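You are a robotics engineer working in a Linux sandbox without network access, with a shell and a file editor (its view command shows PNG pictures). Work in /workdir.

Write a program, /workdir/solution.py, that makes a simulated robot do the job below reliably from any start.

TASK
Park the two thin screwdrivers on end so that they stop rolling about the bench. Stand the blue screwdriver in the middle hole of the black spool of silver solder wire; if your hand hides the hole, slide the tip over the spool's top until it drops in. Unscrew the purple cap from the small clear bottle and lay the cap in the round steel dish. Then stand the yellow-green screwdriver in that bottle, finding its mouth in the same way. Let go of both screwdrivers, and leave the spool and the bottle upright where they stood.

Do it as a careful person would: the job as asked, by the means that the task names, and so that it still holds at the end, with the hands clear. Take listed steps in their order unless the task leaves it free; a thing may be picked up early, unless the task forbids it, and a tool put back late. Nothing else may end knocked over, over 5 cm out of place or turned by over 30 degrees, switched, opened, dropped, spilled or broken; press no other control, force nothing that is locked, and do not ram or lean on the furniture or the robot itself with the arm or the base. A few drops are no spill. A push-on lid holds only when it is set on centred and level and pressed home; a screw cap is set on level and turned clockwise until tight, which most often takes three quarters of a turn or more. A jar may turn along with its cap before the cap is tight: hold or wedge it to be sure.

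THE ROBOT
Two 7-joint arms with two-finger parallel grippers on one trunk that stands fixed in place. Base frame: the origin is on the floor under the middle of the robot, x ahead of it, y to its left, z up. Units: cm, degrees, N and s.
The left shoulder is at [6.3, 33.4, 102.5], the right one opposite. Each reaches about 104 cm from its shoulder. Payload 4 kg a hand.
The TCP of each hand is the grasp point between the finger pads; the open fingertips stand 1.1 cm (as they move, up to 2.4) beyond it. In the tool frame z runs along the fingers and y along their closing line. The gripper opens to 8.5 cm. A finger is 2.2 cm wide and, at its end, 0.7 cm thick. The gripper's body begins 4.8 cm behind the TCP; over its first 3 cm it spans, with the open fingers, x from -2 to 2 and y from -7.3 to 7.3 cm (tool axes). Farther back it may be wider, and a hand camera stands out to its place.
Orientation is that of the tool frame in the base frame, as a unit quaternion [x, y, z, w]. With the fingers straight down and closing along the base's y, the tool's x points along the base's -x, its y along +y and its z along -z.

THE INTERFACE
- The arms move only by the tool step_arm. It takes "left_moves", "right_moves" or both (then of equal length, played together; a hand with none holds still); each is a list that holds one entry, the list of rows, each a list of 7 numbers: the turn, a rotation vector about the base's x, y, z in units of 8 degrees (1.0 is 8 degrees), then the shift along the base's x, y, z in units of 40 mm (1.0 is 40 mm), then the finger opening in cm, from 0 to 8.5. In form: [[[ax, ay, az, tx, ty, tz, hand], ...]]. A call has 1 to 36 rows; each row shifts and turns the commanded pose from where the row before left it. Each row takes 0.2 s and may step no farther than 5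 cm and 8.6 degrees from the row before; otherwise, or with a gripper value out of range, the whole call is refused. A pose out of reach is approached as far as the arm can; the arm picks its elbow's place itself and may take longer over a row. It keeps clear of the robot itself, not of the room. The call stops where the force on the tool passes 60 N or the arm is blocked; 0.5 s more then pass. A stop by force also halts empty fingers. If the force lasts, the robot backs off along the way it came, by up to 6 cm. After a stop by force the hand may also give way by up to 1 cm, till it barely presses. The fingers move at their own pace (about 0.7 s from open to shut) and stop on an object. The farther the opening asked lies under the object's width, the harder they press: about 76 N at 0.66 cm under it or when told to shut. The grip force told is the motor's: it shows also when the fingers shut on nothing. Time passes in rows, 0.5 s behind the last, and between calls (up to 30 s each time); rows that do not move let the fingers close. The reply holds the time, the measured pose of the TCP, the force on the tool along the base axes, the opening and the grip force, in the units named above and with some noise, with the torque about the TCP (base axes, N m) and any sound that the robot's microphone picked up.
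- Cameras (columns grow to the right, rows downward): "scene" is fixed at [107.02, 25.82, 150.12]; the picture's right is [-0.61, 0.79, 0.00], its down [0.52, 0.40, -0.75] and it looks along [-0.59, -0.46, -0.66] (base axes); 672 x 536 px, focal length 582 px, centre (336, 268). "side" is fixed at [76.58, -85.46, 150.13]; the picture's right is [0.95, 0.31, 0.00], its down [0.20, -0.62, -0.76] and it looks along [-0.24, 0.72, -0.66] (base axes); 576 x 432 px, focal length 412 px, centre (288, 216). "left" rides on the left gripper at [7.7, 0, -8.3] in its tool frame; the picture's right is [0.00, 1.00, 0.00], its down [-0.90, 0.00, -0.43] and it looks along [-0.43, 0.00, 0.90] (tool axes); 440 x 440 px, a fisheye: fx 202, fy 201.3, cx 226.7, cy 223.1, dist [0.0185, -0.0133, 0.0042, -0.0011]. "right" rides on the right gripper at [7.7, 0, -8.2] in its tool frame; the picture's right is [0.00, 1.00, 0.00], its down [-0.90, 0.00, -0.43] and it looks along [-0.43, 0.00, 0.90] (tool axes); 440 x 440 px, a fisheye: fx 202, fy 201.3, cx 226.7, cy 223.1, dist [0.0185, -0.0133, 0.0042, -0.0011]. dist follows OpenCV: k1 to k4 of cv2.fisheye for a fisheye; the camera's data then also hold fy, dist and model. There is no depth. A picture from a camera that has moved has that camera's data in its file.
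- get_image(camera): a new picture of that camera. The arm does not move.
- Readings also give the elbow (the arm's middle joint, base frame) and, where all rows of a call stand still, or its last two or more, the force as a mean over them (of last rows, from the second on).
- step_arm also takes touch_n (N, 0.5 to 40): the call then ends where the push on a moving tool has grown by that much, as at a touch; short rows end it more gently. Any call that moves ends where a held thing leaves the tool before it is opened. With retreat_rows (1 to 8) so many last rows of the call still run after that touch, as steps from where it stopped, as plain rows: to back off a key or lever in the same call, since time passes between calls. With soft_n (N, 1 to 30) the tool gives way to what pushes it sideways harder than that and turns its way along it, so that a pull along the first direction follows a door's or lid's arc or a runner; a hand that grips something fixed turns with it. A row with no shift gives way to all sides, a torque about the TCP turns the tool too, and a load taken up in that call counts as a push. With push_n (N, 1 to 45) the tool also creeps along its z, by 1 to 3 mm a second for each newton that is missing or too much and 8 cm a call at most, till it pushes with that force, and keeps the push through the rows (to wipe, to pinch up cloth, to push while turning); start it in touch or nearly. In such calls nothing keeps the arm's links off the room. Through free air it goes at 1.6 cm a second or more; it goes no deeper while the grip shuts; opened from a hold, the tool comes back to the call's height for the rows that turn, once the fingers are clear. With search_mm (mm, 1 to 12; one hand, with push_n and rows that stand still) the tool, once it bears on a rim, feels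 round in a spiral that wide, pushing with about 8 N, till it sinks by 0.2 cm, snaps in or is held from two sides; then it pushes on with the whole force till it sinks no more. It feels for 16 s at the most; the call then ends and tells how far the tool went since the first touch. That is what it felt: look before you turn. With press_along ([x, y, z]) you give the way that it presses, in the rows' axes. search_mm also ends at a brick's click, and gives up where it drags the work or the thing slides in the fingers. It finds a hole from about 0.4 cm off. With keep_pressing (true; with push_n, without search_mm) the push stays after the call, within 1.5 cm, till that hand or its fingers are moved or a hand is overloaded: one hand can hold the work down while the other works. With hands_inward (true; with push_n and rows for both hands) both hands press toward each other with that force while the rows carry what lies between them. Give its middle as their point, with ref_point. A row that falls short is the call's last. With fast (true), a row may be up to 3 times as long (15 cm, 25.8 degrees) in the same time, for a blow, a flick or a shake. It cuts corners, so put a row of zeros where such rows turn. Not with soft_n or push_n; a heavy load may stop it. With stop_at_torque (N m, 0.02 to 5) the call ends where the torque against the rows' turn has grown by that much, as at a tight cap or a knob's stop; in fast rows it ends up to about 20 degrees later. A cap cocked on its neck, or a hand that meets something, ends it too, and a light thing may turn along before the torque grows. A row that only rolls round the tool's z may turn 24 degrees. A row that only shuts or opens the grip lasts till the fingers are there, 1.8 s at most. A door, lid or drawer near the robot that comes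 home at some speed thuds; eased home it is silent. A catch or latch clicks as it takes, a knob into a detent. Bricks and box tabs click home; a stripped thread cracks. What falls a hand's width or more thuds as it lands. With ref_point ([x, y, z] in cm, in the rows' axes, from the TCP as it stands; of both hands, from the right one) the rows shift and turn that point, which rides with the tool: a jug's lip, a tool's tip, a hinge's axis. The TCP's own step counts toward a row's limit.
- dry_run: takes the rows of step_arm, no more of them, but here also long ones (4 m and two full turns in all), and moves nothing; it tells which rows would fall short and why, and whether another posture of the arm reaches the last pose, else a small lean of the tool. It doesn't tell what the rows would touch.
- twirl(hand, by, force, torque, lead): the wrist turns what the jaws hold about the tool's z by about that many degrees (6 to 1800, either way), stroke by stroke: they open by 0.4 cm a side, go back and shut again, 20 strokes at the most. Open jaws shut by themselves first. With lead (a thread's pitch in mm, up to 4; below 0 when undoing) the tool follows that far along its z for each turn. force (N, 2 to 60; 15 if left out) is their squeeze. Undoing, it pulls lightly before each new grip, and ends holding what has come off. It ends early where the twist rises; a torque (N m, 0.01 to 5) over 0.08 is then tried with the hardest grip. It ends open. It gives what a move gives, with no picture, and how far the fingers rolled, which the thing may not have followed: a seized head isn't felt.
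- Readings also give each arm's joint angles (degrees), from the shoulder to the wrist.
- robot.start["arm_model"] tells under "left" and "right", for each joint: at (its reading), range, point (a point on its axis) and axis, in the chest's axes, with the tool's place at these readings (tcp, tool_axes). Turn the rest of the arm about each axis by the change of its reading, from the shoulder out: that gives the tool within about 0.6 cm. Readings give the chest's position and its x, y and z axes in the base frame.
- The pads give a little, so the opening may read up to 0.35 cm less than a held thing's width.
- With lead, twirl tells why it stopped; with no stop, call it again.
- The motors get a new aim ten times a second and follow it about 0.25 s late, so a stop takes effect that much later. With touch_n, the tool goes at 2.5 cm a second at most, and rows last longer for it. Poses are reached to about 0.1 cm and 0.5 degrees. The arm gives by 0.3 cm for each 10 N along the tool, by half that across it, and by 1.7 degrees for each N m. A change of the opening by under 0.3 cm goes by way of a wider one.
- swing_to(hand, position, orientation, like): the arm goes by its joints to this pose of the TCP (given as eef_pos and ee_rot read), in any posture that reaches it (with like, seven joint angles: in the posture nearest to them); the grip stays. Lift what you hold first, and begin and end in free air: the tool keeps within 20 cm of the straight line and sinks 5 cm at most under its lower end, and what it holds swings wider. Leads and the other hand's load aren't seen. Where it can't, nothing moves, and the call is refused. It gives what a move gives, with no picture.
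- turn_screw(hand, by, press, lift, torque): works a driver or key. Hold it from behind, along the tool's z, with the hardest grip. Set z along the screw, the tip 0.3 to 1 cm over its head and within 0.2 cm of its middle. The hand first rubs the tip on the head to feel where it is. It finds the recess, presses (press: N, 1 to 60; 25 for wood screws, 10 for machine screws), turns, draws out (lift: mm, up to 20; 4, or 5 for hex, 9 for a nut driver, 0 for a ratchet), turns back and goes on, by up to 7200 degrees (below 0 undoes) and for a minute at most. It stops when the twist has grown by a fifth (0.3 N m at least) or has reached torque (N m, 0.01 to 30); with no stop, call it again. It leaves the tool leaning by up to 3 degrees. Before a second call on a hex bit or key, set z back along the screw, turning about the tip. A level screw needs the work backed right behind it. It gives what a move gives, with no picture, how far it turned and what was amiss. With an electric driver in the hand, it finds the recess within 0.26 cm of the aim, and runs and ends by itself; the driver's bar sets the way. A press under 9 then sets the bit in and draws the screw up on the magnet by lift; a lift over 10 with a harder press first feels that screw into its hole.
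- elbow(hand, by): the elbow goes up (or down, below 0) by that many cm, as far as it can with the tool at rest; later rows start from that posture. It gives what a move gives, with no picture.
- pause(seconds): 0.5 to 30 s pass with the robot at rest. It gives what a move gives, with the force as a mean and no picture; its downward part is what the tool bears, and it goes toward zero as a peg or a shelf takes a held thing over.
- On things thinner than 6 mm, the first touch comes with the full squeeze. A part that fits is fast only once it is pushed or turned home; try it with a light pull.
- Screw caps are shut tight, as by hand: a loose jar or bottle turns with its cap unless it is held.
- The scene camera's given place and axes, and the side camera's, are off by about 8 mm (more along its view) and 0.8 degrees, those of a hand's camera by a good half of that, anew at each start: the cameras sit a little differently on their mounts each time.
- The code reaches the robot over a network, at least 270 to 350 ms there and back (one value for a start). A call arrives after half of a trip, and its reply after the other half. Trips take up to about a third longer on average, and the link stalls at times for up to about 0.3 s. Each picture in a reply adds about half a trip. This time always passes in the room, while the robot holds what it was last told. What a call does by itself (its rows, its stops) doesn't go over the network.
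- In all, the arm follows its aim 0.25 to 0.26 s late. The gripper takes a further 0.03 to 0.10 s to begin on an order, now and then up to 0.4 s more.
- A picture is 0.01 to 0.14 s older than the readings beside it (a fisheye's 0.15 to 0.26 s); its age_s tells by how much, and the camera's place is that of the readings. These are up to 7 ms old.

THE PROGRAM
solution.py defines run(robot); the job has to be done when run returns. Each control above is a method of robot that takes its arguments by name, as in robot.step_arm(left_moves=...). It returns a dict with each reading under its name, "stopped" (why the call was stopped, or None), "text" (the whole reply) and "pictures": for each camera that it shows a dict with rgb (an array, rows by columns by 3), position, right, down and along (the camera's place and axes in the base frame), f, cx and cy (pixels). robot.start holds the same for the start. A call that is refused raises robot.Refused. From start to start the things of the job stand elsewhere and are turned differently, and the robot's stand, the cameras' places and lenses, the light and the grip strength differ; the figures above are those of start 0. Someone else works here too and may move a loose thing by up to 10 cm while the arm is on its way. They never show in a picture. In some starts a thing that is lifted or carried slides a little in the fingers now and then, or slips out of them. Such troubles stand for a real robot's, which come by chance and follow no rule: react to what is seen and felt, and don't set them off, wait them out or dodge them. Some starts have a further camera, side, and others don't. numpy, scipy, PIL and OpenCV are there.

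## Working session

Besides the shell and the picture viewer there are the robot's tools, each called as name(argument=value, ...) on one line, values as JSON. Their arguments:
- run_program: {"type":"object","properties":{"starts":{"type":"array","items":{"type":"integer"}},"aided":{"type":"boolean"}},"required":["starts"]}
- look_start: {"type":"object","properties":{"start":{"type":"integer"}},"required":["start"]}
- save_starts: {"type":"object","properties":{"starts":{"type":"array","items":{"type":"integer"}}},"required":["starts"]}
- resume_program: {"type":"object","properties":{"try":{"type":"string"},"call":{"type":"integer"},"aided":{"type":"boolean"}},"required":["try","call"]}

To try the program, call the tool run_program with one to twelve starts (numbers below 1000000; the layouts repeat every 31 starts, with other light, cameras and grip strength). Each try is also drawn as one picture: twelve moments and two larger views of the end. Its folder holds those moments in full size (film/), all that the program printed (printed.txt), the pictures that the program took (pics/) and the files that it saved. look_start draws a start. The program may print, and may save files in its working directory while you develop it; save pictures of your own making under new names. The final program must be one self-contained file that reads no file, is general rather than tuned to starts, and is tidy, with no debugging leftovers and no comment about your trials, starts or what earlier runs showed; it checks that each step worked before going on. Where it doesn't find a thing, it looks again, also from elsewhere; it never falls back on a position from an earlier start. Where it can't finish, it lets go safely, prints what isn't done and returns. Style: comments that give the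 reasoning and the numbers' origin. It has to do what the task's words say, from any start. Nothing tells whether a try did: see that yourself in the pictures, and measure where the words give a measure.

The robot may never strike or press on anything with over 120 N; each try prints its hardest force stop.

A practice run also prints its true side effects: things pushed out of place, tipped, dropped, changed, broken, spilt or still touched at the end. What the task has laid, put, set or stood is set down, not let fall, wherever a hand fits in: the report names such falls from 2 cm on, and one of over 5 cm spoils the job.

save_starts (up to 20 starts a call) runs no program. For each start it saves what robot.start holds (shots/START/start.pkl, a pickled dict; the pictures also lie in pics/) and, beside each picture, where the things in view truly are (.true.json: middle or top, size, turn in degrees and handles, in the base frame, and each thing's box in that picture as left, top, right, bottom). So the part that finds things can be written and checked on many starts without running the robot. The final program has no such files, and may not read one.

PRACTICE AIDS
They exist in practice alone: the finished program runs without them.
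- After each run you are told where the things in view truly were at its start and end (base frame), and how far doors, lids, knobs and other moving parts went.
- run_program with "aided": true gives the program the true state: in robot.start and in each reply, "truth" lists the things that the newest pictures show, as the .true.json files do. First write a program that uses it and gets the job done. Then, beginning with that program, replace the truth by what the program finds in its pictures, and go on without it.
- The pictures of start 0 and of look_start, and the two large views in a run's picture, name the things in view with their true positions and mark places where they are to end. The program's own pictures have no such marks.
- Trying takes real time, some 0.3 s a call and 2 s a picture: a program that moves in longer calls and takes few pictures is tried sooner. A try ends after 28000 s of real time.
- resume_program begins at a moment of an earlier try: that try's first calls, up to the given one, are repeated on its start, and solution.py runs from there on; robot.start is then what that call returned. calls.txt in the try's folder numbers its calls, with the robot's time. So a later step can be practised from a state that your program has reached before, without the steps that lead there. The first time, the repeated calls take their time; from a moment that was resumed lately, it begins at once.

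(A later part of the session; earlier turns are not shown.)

```bash
cd /workdir && cat src/40_see.py
```

```text
# ---------------------------------------------------------------------------------- finding things
# A thing is found by its outline: pairs of points just inside and just outside of it, between which a
# colour cue has to drop. An outline function lists such pairs for many trial places at once, and the
# place with the most contrast over all views wins. A score of 1 is full contrast all round.

# `share` is a group's part in the score, and `full` the drop of the cue that counts as full contrast.
Edges = namedtuple("Edges", "cue inside outside share full", defaults=(1.0,))
# A stray line or edge follows about a quarter of an outline. Where there is no other reason to
# expect the thing, twice that is asked for.
FOUND, CLEARLY = 0.3, 0.48


def contrast(views, outline, places, hidden=0.0):
    """The score of each trial place. Near views count most; a mostly hidden outline counts less.

    `hidden` is the weight with which points that are out of sight count as showing no contrast.
    """
    total = weight = in_sight = 0.0
    for view in views:
        for edges in outline(places, view):
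            inside, outside = np.broadcast_arrays(edges.inside, edges.outside)
            inside, outside = (points.reshape(len(places), -1, 3) for points in (inside, outside))
            (high, seen_in), (low, seen_out) = (view.sample(at, view.cues[edges.cue]) for at in (inside, outside))
            seen = (seen_in & seen_out) * edges.share / seen_in.shape[1]
            sharpness = 1 / (view.pixel_size(inside[:, 0]) ** 2 + 0.1 ** 2)
            total += sharpness * (seen * np.clip((high - low) / edges.full, -1, 1)).sum(1)
            weight += sharpness * (seen.sum(1) + hidden * (edges.share - seen.sum(1)))
            in_sight += seen.sum(1)
    return total / (weight + 1e-9) * np.minimum(in_sight / 0.6, 1)


def best_fit(views, outline, trials, steps, hidden=0.0, pull=0.0):
    """Climb from the best few trial places in steps that shrink to a sixteenth: (score, place).

    Close to a hand, `hidden` keeps a fit from gaining by tucking its weak parts behind the fingers.
    `pull` is the cost of each step away from zero; it settles what the views leave open.
    """
    def score(places):
        return contrast(views, outline, places, hidden) - pull * norm(places / steps)

    if not len(trials):
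        return 0.0, None
    scores = np.concatenate([score(trials[k:k + 2000]) for k in range(0, len(trials), 2000)])
    moves = combinations(*[(0, -step, step) for step in steps]).T
    places = trials[np.argsort(-scores)[:3]]
    for place, scale in itertools.product(places, (1, 1, 0.5, 0.5, 0.25, 0.25, 0.125, 0.0625)):
        place += scale * moves[score(place + scale * moves).argmax()]
    best = score(places).argmax()
    return float(contrast(views, outline, places)[best]), places[best]


def circle_edges(cue, centres, view, radius, sign, share, full=1.0):
    """A level circle with the cue high inside it (sign 1) or outside it (-1), at two widths of blur."""
    reach = sign * (np.array([1.0, 1.8]) * view.pixel_size(centres)[:, None] + [0.03, 0.04 * radius])
    inside, outside = (centres[:, None, None] + r[..., None, None] * CIRCLE for r in (radius - reach, radius + reach))
    return Edges(cue, inside, outside, share, full)


def spool_outline(feet, view):
    """The pale ring on the spool's top: five times as bright as the black hub, nearly twice as the wood."""
    top = feet + SPOOL_HEIGHT * UP
    return [circle_edges("light", top, view, SPOOL_RING_INSIDE, -1, 0.7, 0.5),
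            circle_edges("light", top, view, SPOOL_RADIUS, 1, 0.3, 0.18)]


def dish_outline(feet, view):
    """The rim: bare steel within it; without it the wood, seen straight or mirrored in the wall."""
    return [circle_edges("grey", feet + DISH_HEIGHT * UP, view, DISH_RADIUS, 1, 1.0, 0.8)]


def collar_edges(bases, axes, view, share):
    """The bottle's thin purple collar, against what is seen on either side of it."""
    spokes = CIRCLE[:, :2] @ square_to(axes)
    ring = (bases + COLLAR_HEIGHT * axes)[:, None] + COLLAR_RADIUS * spokes
    across = unit(np.cross(np.cross(axes[:, None], spokes), ring - view.origin))
    reach = (0.4 + 1.5 * view.pixel_size(ring)[..., None]) * across
    return [Edges("purple", ring, ring + side * reach, share / 2, 0.7) for side in (-1, 1)]


def open_outline(feet, view):
    """The open bottle is found by its collar alone, which its shoulder hides from a low camera."""
    return collar_edges(feet, UP[None], view, float(view.origin[2] > feet[0, 2] + BOTTLE_HEIGHT + 2.0))


def fallen_outline(bottles, view):
    """A bottle on its side: its collar, and the sides of its milky body against the wood."""
    body = bottles.butt[:, None] + np.linspace(0.5, BOTTLE_SHOULDER - 0.8, 8)[:, None] * bottles.axis[:, None]
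    aside = unit(np.cross(bottles.axis[:, None], body - view.origin))
    blurred = 0.15 + 2 * view.pixel_size(body)[..., None]
    return collar_edges(*bottles, view, 0.5) + [
        Edges("grey", body + side * aside * (BOTTLE_RADIUS - blurred), body + side * aside * (BOTTLE_RADIUS + blurred),
              0.25, 0.5) for side in (-1, 1)]


def purple_drum(middles, view, height):
    """The silhouette of an upright purple cylinder as wide as the cap."""
    outward = CIRCLE[:, :2] @ square_to(middles - view.origin)
    # The soft sign spreads some points along the straight sides.
    rim = middles[:, None] + CAP_RADIUS * unit(outward * [1, 1, 0]) + np.tanh(6 * outward * UP) * height / 2
    reach = view.pixel_size(middles)[:, None, None] * outward
    return [Edges("purple", rim - k * reach, rim + k * reach, 0.5) for k in (1.3, 3.0)]


def capped_outline(feet, view):
    """On the bottle, the cap and the collar below it make one purple drum."""
    height = CAP_TOP - COLLAR_HEIGHT
    return purple_drum(feet + (CAP_TOP - height / 2) * UP, view, height)


def cap_outline(feet, view):
    return purple_drum(feet + CAP_HEIGHT / 2 * UP, view, CAP_HEIGHT)


def rod_outline(driver, rods, view, colour_left=1.0):
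    """A screwdriver: the sides and ends of its coloured handle, its steel shaft, and its dark part."""
    def along(distances):
        return rods.butt[:, None, None] + np.asarray(distances, float)[:, None] * rods.axis[:, None, None]

    first, last = driver.colour_span
    middle = rods.butt + rods.axis * last / 2
    aside = unit(np.cross(rods.axis, middle - view.origin))[:, None, None] * np.array([-1, 1])[:, None, None]
    blurred = (1.2 * view.pixel_size(middle) + 0.03)[:, None, None, None]
    handle = along(np.linspace(first + 0.6, last - 0.6, 11))
    shaft = along(np.linspace(last + 0.8, driver.length - 0.3, 4))
    insets = np.array([0.2, 0.5, 0.9])
    # A handle under 4.4 pixels wide pales.
    full = colour_left * np.clip(driver.radius / (2.2 * view.pixel_size(middle)), 0.55, 1)[:, None]
    edges = [Edges(driver.colour, handle + aside * np.maximum(driver.radius - k * blurred, 0),
                   handle + aside * (driver.radius + k * blurred), 0.26, full) for k in (1.0, 2.5)]
    edges += [Edges(driver.colour, along(end + sign * insets), along(end - sign * insets), 0.13, full)
              for end, sign in ((first, 1), (last, -1))]
    dark = along(np.linspace(0.25, 0.75, 5) * driver.dark_end)
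    return edges + [Edges("grey", shaft, shaft + aside * (0.2 + 2 * blurred), 0.1, 0.4),
                    Edges("light", dark + aside * (driver.radius + 2 * blurred), dark, 0.12, 0.2)]


def spots_with(views, cue, least, z, step, near):
    """The places (x, y) on a level plane where some view shows a cue: all over the bench, or `near` a point."""
    ranges = (WORK_X, WORK_Y) if near is None else [(at - NEARBY, at + NEARBY) for at in near[:2]]
    grid = level_grid(*ranges, z, step)
    marks = [view.sample(grid, view.cues[cue]) for view in views]
    return grid[..., :2], np.any([seen & (values > least) for values, seen in marks], 0)


NEARBY = 13.0  # a thing may have been moved by 10 cm since it was last seen

# How to find each round thing: its outline, and the cue, radius and height of its most telling circle.
ROUND_THINGS = {"spool": (spool_outline, "grey", SPOOL_RADIUS - 0.45, SPOOL_HEIGHT),
                "dish": (dish_outline, "grey", DISH_RADIUS - 0.8, DISH_HEIGHT),
                "capped bottle": (capped_outline, "purple", CAP_RADIUS - 0.6, CAP_TOP - CAP_HEIGHT / 2),
                "open bottle": (open_outline, "purple", COLLAR_RADIUS, COLLAR_HEIGHT),
                "cap": (cap_outline, "purple", CAP_RADIUS - 0.6, CAP_HEIGHT / 2)}


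def find_round(name, views, bench, near=None):
    """A round thing that stands on the bench: (score, the middle of its foot)."""
    outline, cue, radius, height = ROUND_THINGS[name]
    step = 0.3 + 0.05 * radius
    spots, marked = spots_with(views, cue, 0.3, bench.z + height, step, near)
    cells = int(radius / step) + 1
    ring = np.abs(np.hypot(*np.mgrid[-cells:cells + 1, -cells:cells + 1]) - radius / step) < 0.6
    likely = cv2.filter2D(marked.astype(np.float32), -1, ring / ring.sum()) > 0.3
    score, xy = best_fit(views, lambda xy, view: outline(at_height(xy, bench.z), view),
                         spots[likely & bench.holds(spots)], (step / 2, step / 2))
    return score, None if xy is None else at_height(xy, bench.z)


def find_fallen(views, bench, near):
    """The bottle lying on its side near where it stood: (score, a rod from its base toward its mouth)."""
    def bottles(places):
        axes = level(places[..., 2])
        return Rod(at_height(places, bench.z + BOTTLE_RADIUS) - COLLAR_HEIGHT * axes, axes)

    spots, marked = spots_with(views, "purple", 0.2, bench.z + BOTTLE_RADIUS, 0.25, near)
    by_collar = cv2.dilate(marked.astype(np.uint8), np.ones((13, 13), np.uint8)) & bench.holds(spots)
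    trials = [(*spot, angle) for spot in spots[::3, ::3][by_collar[::3, ::3] > 0] for angle in range(0, 360, 10)]
    score, place = best_fit(views, lambda places, view: fallen_outline(bottles(places), view),
                            np.array(trials), (0.3, 0.3, 4.0))
    return score, None if place is None else bottles(place)


def lines_with(views, cue, bench, z, near):
    """Places (x, y, heading) on a level plane where some view shows a thin line of colour."""
    step, lines = 0.35, []
    spots, marked = spots_with(views, cue, 0.42, z, step, near)
    x, y = np.mgrid[-10:11, -10:11]
    for angle in range(0, 180, 10):
        dx, dy, _ = level(angle)
        # The colour is on the line, and not 1.5 cm to either side of it.
        line, beside = ((np.abs(np.abs(x * dy - y * dx) - off / step) < 0.6) & (np.hypot(x, y) <= 10) for off in (0, 1.5))
        ridge = cv2.filter2D(marked.astype(np.float32), -1, line / line.sum() - beside / beside.sum())
        lines += [(*spot, angle) for spot in spots[(ridge > max(0.3, ridge.max() - 0.4)) & bench.holds(spots)]]
    return lines


def find_lying(driver, views, bench, near=None):
    """A screwdriver that lies on the bench, or has fallen onto something on it: (score, rod)."""
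    z = bench.z + driver.radius

    def rods(x, y, angle, lift=0.0, dip=0.0):
        axes = (rot_z(angle) @ rot_y(dip))[..., 0]
        return Rod(np.stack([x, y, 0 * x + z + lift], -1) - np.mean(driver.colour_span) * axes, axes)

    def outline(places, view):
        return rod_outline(driver, rods(*places.T), view)

    def fit(trials, steps, hidden=0.0):
        score, place = best_fit(views, outline, np.array(trials), steps, hidden)
        if place is None:
            return score, None
        end_for_end = place * [1, 1, 1, 1, -1][:len(steps)] + [0, 0, 180, 0, 0][:len(steps)]
        score, place = best_fit(views, outline, np.array([place, end_for_end]), steps, hidden)
        return score, rods(*place)

    flat = fit(lines_with(views, driver.colour, bench, z, near), (0.2, 0.2, 2.5))
    if flat[0] > 0.6:
        return flat
    # Two more ways to move always fit a little better, so this has to win by a good margin.
    propped = fit([(*line, lift, dip) for lift in np.arange(1.0, DISH_HEIGHT + 1.5, 0.8)
                   for line in lines_with(views, driver.colour, bench, z + lift, near)[::2]
                   for dip in range(-36, 37, 12)], (0.2, 0.2, 3.0, 0.3, 4.0), hidden=0.5)
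    return propped if propped[0] > max(flat[0] + 0.15, CLEARLY) else flat


def find_held(driver, views, pose, pinch, axis):
    """A screwdriver held at the point `pinch` and last seen along `axis`: (score, rod), all in tool axes.

    Flat pads leave it three ways to slide: along itself, across, and turning about the pinch.
    """
    across = np.cross(axis, [0, 1, 0])

    def rods(places):
        axes = rot_y(places[..., 2]) @ axis
        return Rod(pinch + places[..., 1:2] * across + (places[..., :1] - driver.grip_at) * axes, axes)

    def outline(places, view):
        butts, axes = rods(places)
        return rod_outline(driver, Rod(pose.points(butts), axes @ pose.r.T), view)

    trials = combinations(np.arange(-2, 2.1, 0.5), (-0.4, 0, 0.4), np.arange(-54, 55, 3)).T
    score, place = best_fit(views, outline, trials, (0.12, 0.15, 1.5), hidden=0.5, pull=0.003)
    return score, rods(place)


def find_standing(driver, views, foot):
    """A screwdriver with its tip on its holder's floor and passing through the hole: (score, rod)."""
    holder = driver.holder
    colour_left = 0.6 if holder == "bottle" else 1.0  # most of it is seen through the milky wall

    def rods(places):
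        tips = foot + at_height(places[..., :2], HOLDER_FLOOR[holder])
        axes = unit(tips - foot - at_height(places[..., 2:4], HOLDER_HEIGHT[holder]))
        lift = np.clip(places[..., 4:], 0, 0.8)  # a leaning tip may ride up the wall
        return Rod(tips - (driver.length + lift) * axes, axes)

    def disc(radius):
        return np.vstack([[0, 0], 0.5 * radius * CIRCLE[::3, :2], radius * CIRCLE[:, :2]])

    trials = [(*tip, *top, 0.2) for tip in disc(HOLDER_INSIDE[holder]) for top in disc(HOLDER_BORE[holder])]
    score, place = best_fit(views, lambda places, view: rod_outline(driver, rods(places), view, colour_left),
                            np.array(trials), (0.15, 0.15, 0.1, 0.1, 0.2), hidden=0.5)
    return score, rods(place)


class Bench:
    """The bench's height and its outline: the hull of the largest stretch of wood at that height."""

    STEP = 0.5

    def __init__(self, views, z):
        self.z = z
        self.grid = level_grid(WORK_X, WORK_Y, z, self.STEP)
        wood = cv2.morphologyEx(self._wood(views), cv2.MORPH_OPEN, np.ones((9, 9), np.uint8))
        outlines, _ = cv2.findContours(wood, cv2.RETR_EXTERNAL, cv2.CHAIN_APPROX_SIMPLE)
        top = cv2.fillConvexPoly(np.zeros_like(wood), cv2.convexHull(max(outlines, key=cv2.contourArea)), 1)
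        self.inset = self._depth(top) - self._depth(1 - top)
        self.box = self.grid[top > 0, :2].min(0) - 1.0, self.grid[top > 0, :2].max(0) + 1.0

    def _wood(self, views):
        """Where the views agree on wood. Steep ones count most, since glare greys it at a slant."""
        votes = 0.0
        for view in views:
            grey, seen = view.sample(self.grid, view.cues["grey"])
            votes += seen * np.sign(0.35 - grey) * unit(view.origin - self.grid)[..., 2] ** 2
        return (votes > 0).astype(np.uint8)

    def _depth(self, mask):
        return cv2.distanceTransform(mask, cv2.DIST_L2, 5) * self.STEP

    def _lookup(self, chart, points):
        cells = np.round((points[..., :2] - self.grid[0, 0, :2]) / self.STEP).astype(int)
        return chart[tuple(np.moveaxis(np.clip(cells, 0, np.array(chart.shape) - 1), -1, 0))]

    def edge_distance(self, points):
        """How far inside the bench's edge points lie; below zero beyond it."""
        return self._lookup(self.inset, points)

    def holds(self, points):
        """Whether points may lie over the bench. Glare can cut a corner off its outline, so this goes by a box."""
        return ((self.box[0] < points[..., :2]) & (points[..., :2] < self.box[1])).all(-1)

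    def bare_spots(self, views, driver, rod):
        """A test for places to lay a screwdriver at: bare wood, or where it lies now, well inside the edge."""
        wood = self._wood(views)
        wood[Room(self.z, {driver: rod}).distance(self.grid) < 1.5] = 1
        chart = np.minimum(self._depth(wood) - 2.0, self.inset - 5.0)
        return lambda points: self._lookup(chart, points) > 0
```

```bash
cd /workdir && cat src/20_arm.py
```

```text
# ------------------------------------------------------------------------------- the arms and hands

class Pose(namedtuple("Pose", "p r")):
    """Place and axes of a TCP; both may carry a leading axis for many poses at once."""

    def points(self, local):
        return self.p[..., None, :] + np.asarray(local, float) @ np.swapaxes(self.r, -1, -2)

    def point(self, local):
        return self.p + self.r @ np.asarray(local, float)

    def shifted(self, by):
        return Pose(self.p + by, self.r)

    def backed(self, distance):
        return Pose(self.p - distance * self.r[..., 2], self.r)

    def swung(self, turn, pivot):
        return Pose(pivot + turn @ (self.p - pivot), turn @ self.r)

    def pick(self, index):
        return Pose(self.p[index], self.r[index])


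def joined(poses):
    """One path from single poses and paths."""
    return Pose(np.concatenate([pose.p.reshape(-1, 3) for pose in poses]),
                np.concatenate([pose.r.reshape(-1, 3, 3) for pose in poses]))


def paced(path, step, turn):
    """The same path in even steps of at most `step` cm and `turn` degrees."""
    turns = turn_between(path.r[:-1], path.r[1:])
    shifts = np.diff(path.p, axis=0)
    effort = np.append(0, np.cumsum(np.maximum(norm(shifts) / step, norm(turns) / turn) + 1e-6))
    at = np.interp(np.linspace(0, effort[-1], int(np.ceil(effort[-1])) + 1), effort, np.arange(len(effort)))
    leg = np.minimum(at.astype(int), len(turns) - 1)
    share = (at - leg)[:, None]
    return Pose(path.p[leg] + share * shifts[leg], turned(share * turns[leg]) @ path.r[leg])


def legs(path, most):
    """A path cut into even parts of at most so many steps."""
    steps = len(path.p) - 1
    ends = np.linspace(0, steps, int(np.ceil(steps / most)) + 1).round().astype(int)
    return [path.pick(slice(first, last + 1)) for first, last in zip(ends[:-1], ends[1:])]


def nearest_on(path, pose):
    fine = paced(path, 0.02, 0.2)
    return fine.pick(np.argmin(norm(fine.p - pose.p) + norm(turn_between(fine.r, pose.r)) / 10))


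def pose_with(r, local, world):
    """The pose with axes r that puts a point given in tool axes at a point of the room."""
    return Pose(world - (r @ np.asarray(local, float)[..., None])[..., 0], r)


HALF_TURN = np.diag([-1.0, -1.0, 1.0])
CAMERA_IN_TOOL = np.array([7.7, 0.0, -8.25])
CAMERA_AXES_IN_TOOL = np.array([[0, 1, 0], [-0.9026, 0, -0.4304], [-0.4304, 0, 0.9026]]).T
OPEN = 8.5
FINGER_HALF_WIDTH, FINGER_THICKNESS = 1.1, 0.7


def leaning(azimuth, lean, spin=0.0, roll=0.0):
    """Tool axes for fingers that point down, then `lean` toward `azimuth`.

    With spin 0 they close level and the camera is on the upper side, with 180 on the lower side.
    `roll` tips the whole hand about the level line along the azimuth.
    """
    return rot_z(azimuth) @ rot_x(roll) @ rot_y(180 - np.asarray(lean)) @ HALF_TURN @ rot_z(spin)


def fingertip_reach(gap):
    """The fingers swing on 5.7 cm links: their tips stand 1.1 cm beyond the TCP when open, 2.4 shut."""
    return np.sqrt(5.7 ** 2 - (gap / 2 - 0.6) ** 2) - 3.3


def gripper_boxes(gap):
    """Corners of the parts that the hand's own camera sees, in tool axes, about 0.2 cm oversize."""
    tip, half = fingertip_reach(gap), gap / 2
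    boxes = [list(itertools.product((-2.2, 2.2), (-4, 0, 4), (-6.5, -4.6)))]
    for side in (-1, 1):
        inner = side * (half - 0.15)
        boxes.append(list(itertools.product((-1.3, 1.3), (inner, side * (half + 1.5)), (tip - 4, tip + 0.2))))
        boxes.append(list(itertools.product((-2, 2), (inner, side * (half + 3.2)), [tip - 3.7]))
                     + list(itertools.product((-2.2, 2.2), (side * 0.5, side * 7.3), [-6.2])))
    return [np.array(box, float) for box in boxes]


def hand_balls(gap):
    """The hand as balls (x, y, z, radius) in tool axes, from the data sheet and pictures of it.

    The first FINGER_BALLS of them are the fingers.
    """
    tip, half = fingertip_reach(gap), gap / 2
    fingers = [(0, side * (half + 0.55), tip - back, 1.15) for back in (0.9, 2.6) for side in (-1, 1)]
    links = [ball for side in (-1, 1)
             for ball in ((0, side * (half + 1.5), tip - 5.4, 1.9), (0, side * 4.7, -6.9, 2.3))]
    camera = [(8.0, 0, -9.5, 2.1), (5.0, 0, -11.3, 1.5), (5.9, 2.5, -14.4, 2.5), (5.9, -2.5, -14.4, 2.5)]
    body = [(0, 0, -7.4, 2.6), (-3.8, 0, -9.2, 2.2), (-3.8, 0, -10.8, 2.2)]
    wrist = [(0, 0, z, 4.1) for z in (-12.0, -15.5, -19.0, -23.0)] + [(0, 0, z, 5.0) for z in (-27.0, -31.0)]
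    return np.array(fingers + links + camera + body + wrist, float)


FINGER_BALLS = 4


class Arm:
    """An arm's geometry.

    All is planned with the elbow straight up (joint 3 at zero), which has a closed-form inverse.
    """

    def __init__(self, model, chest):
        joints = np.array([*model["point"], model["tcp"]]) + chest
        self.side = np.sign(joints[0, 1] - chest[1])  # the right arm is the left one's mirror image
        self.shoulder = at_height(joints[0], joints[1, 2])
        self.upper, self.fore, self.hand = norm(joints[3::2] - joints[1:-1:2])
        self.limits = np.array(model["range"])[:, 1]
        self.stretch = self.upper + self.fore - 0.5  # keeps the elbow bent by 13 degrees

    def wrist(self, pose):
        return pose.p - self.hand * pose.r[..., 2]

    def _upper_arm(self, wrist):
        """Heading, shoulder pitch and elbow bend that bring the wrist to a point."""
        w = wrist - self.shoulder
        d = norm(w)
        bend = np.arccos(np.clip((d * d - self.upper ** 2 - self.fore ** 2) / (2 * self.upper * self.fore), -1, 1))
        pitch = np.arccos(w[..., 2] / d) - np.arctan2(self.fore * np.sin(bend), self.upper + self.fore * np.cos(bend))
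        return np.degrees(np.arctan2(w[..., 1], w[..., 0])), np.degrees(pitch), np.degrees(bend)

    def forearm_axes(self, wrist):
        yaw, pitch, bend = self._upper_arm(wrist)
        return rot_z(yaw) @ rot_y(pitch + bend)

    def elbow(self, pose):
        wrist = self.wrist(pose)
        return wrist - self.fore * self.forearm_axes(wrist)[..., 2]

    def tool_axes(self, wrist, wrist_joints):
        a, b, c = np.moveaxis(wrist_joints, -1, 0)
        return self.forearm_axes(wrist) @ rot_z(self.side * a) @ rot_y(b) @ rot_z(self.side * c) @ HALF_TURN

    def joints(self, pose):
        wrist = self.wrist(pose)
        yaw, pitch, bend = self._upper_arm(wrist)
        m = np.swapaxes(self.forearm_axes(wrist), -1, -2) @ pose.r @ HALF_TURN
        return np.stack([-self.side * yaw, pitch, 0 * yaw, bend,
                         self.side * np.degrees(np.arctan2(m[..., 1, 2], m[..., 0, 2])),
                         np.degrees(np.arccos(np.clip(m[..., 2, 2], -1, 1))),
                         self.side * np.degrees(np.arctan2(m[..., 2, 1], -m[..., 2, 0]))], -1)

    def slack(self, pose):
        """How far a pose lies inside the arm's range, in cm of stretch or tens of degrees.

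        The wrist stays bent by 20 degrees or more, since it flips over when it goes straight.
        """
        q = np.abs(self.joints(pose))
        to_limits = (self.limits - 5 - q).min(-1)
        return np.minimum(self.stretch - norm(self.wrist(pose) - self.shoulder),
                          np.minimum(to_limits, q[..., 5] - 20) / 10)

    def drawn_in(self, pose):
        """Shift poses toward the shoulder as far as needed for the arm to reach them."""
        w = self.wrist(pose) - self.shoulder
        return pose.shifted(-unit(w) * np.maximum(norm(w) - self.stretch + 0.05, 0)[..., None])

    def balls(self, pose, gap, load=None, elbow=None):
        """Centres and radii of the balls that cover the hand, its load, the forearm and upper arm."""
        local = hand_balls(gap) if load is None else np.vstack([hand_balls(gap), load])
        wrist, elbow = self.wrist(pose), self.elbow(pose) if elbow is None else elbow
        limb = [wrist + share * (elbow - wrist) for share in (0.2, 0.4, 0.6, 0.8, 1.0)]
        limb += [elbow + share * (self.shoulder - elbow) for share in (0.2, 0.4)]
        centres = np.concatenate([pose.points(local[:, :3]), np.stack(limb, -2)], -2)
        return centres, np.append(local[:, 3], [5, 5.5, 6, 7, 8, 7, 7])


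def rod_in_room(pose, held):
    return Rod(pose.point(held.butt), pose.r @ held.axis)


def rod_in_tool(pose, rod):
    return Rod((rod.butt - pose.p) @ pose.r, rod.axis @ pose.r)


def tilt_of(rod):
    """The turn that takes a level rod to the slope of this one."""
    return tipped(heading(rod.axis), -np.degrees(np.arcsin(rod.axis[2])))


def rod_points(driver, rod):
    return rod.butt + np.linspace(0.4, driver.length - 0.2, 10)[:, None] * rod.axis


def rod_balls(driver, held):
    return np.column_stack([rod_points(driver, held), np.linspace(0.5, 0.3, 10)])


def bottle_balls(bottle):
    return np.array([[*(bottle.butt + along * bottle.axis), BOTTLE_RADIUS] for along in (1.5, 4.0, 6.5, 9.0)])


def pooled(ball_sets):
    return tuple(np.concatenate(part) for part in zip(*ball_sets))


def ball_gap(a, b):
    """The least distance between two sets of balls; the first may hold many poses."""
    return (norm(a[0][..., :, None, :] - b[0]) - a[1][:, None] - b[1]).min((-1, -2))


class Room:
    """What must not be hit: the bench, and the things on it as posts (x, y, radius, top).

    `whim` is how many points the planners may take off at random, so that a retry goes another way.
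    """

    def __init__(self, bench, things, whim=0.0, squeeze=0.0):
        self.bench, self.things, self.whim = bench, dict(things), whim
        posts = [(0.0, 0.0, 8.0, 200.0)]  # the robot's mast
        for name, place in self.things.items():
            posts += self._posts(name, place)
        self.posts = np.array(posts) - [0, 0, squeeze, 0]

    def without(self, *names):
        return Room(self.bench, {name: place for name, place in self.things.items() if name not in names}, self.whim)

    def squeezed(self):
        """The same with slimmer posts, which uses up the planners' margins in a tight spot."""
        return Room(self.bench, self.things, self.whim, squeeze=1.2)

    def _posts(self, name, place):
        if isinstance(name, Driver):
            return [(x, y, 0.7, z + 0.6) for x, y, z in rod_points(name, place)]
        if name == "dish":
            return [(*(place + radius * level(a))[:2], 0.5, self.bench + height) for a in range(0, 360, 15)
                    for radius, height in ((DISH_RADIUS - 0.2, DISH_HEIGHT), (DISH_RADIUS - 1.1, DISH_HEIGHT / 2))]
        if name == "bottle":
            return [(*place[:2], BOTTLE_RADIUS, self.bench + 9.0), (*place[:2], CAP_RADIUS, self.bench + CAP_TOP)]
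        if name == "fallen bottle":
            return [(x, y, radius, z + radius) for x, y, z, radius in bottle_balls(place)]
        if name == "cap":
            return [(*place[:2], 2.1, self.bench + 2 * CAP_RADIUS)]  # it may lie on its side
        return [(*place[:2], SPOOL_RADIUS, self.bench + SPOOL_HEIGHT)]

    def distance(self, points):
        """From points to the nearest post."""
        aside = np.hypot(points[..., None, 0] - self.posts[:, 0], points[..., None, 1] - self.posts[:, 1])
        aside -= self.posts[:, 2]
        above = points[..., None, 2] - self.posts[:, 3]
        outside = np.hypot(np.maximum(aside, 0), np.maximum(above, 0))
        return (outside + np.minimum(np.maximum(aside, above), 0)).min(-1)

    def clearance(self, balls, fingers_on_bench=False):
        centres, radii = balls
        floor = (centres[..., 2] - radii - self.bench)[..., FINGER_BALLS * fingers_on_bench:]
        return np.minimum((self.distance(centres) - radii).min(-1), floor.min(-1))
```

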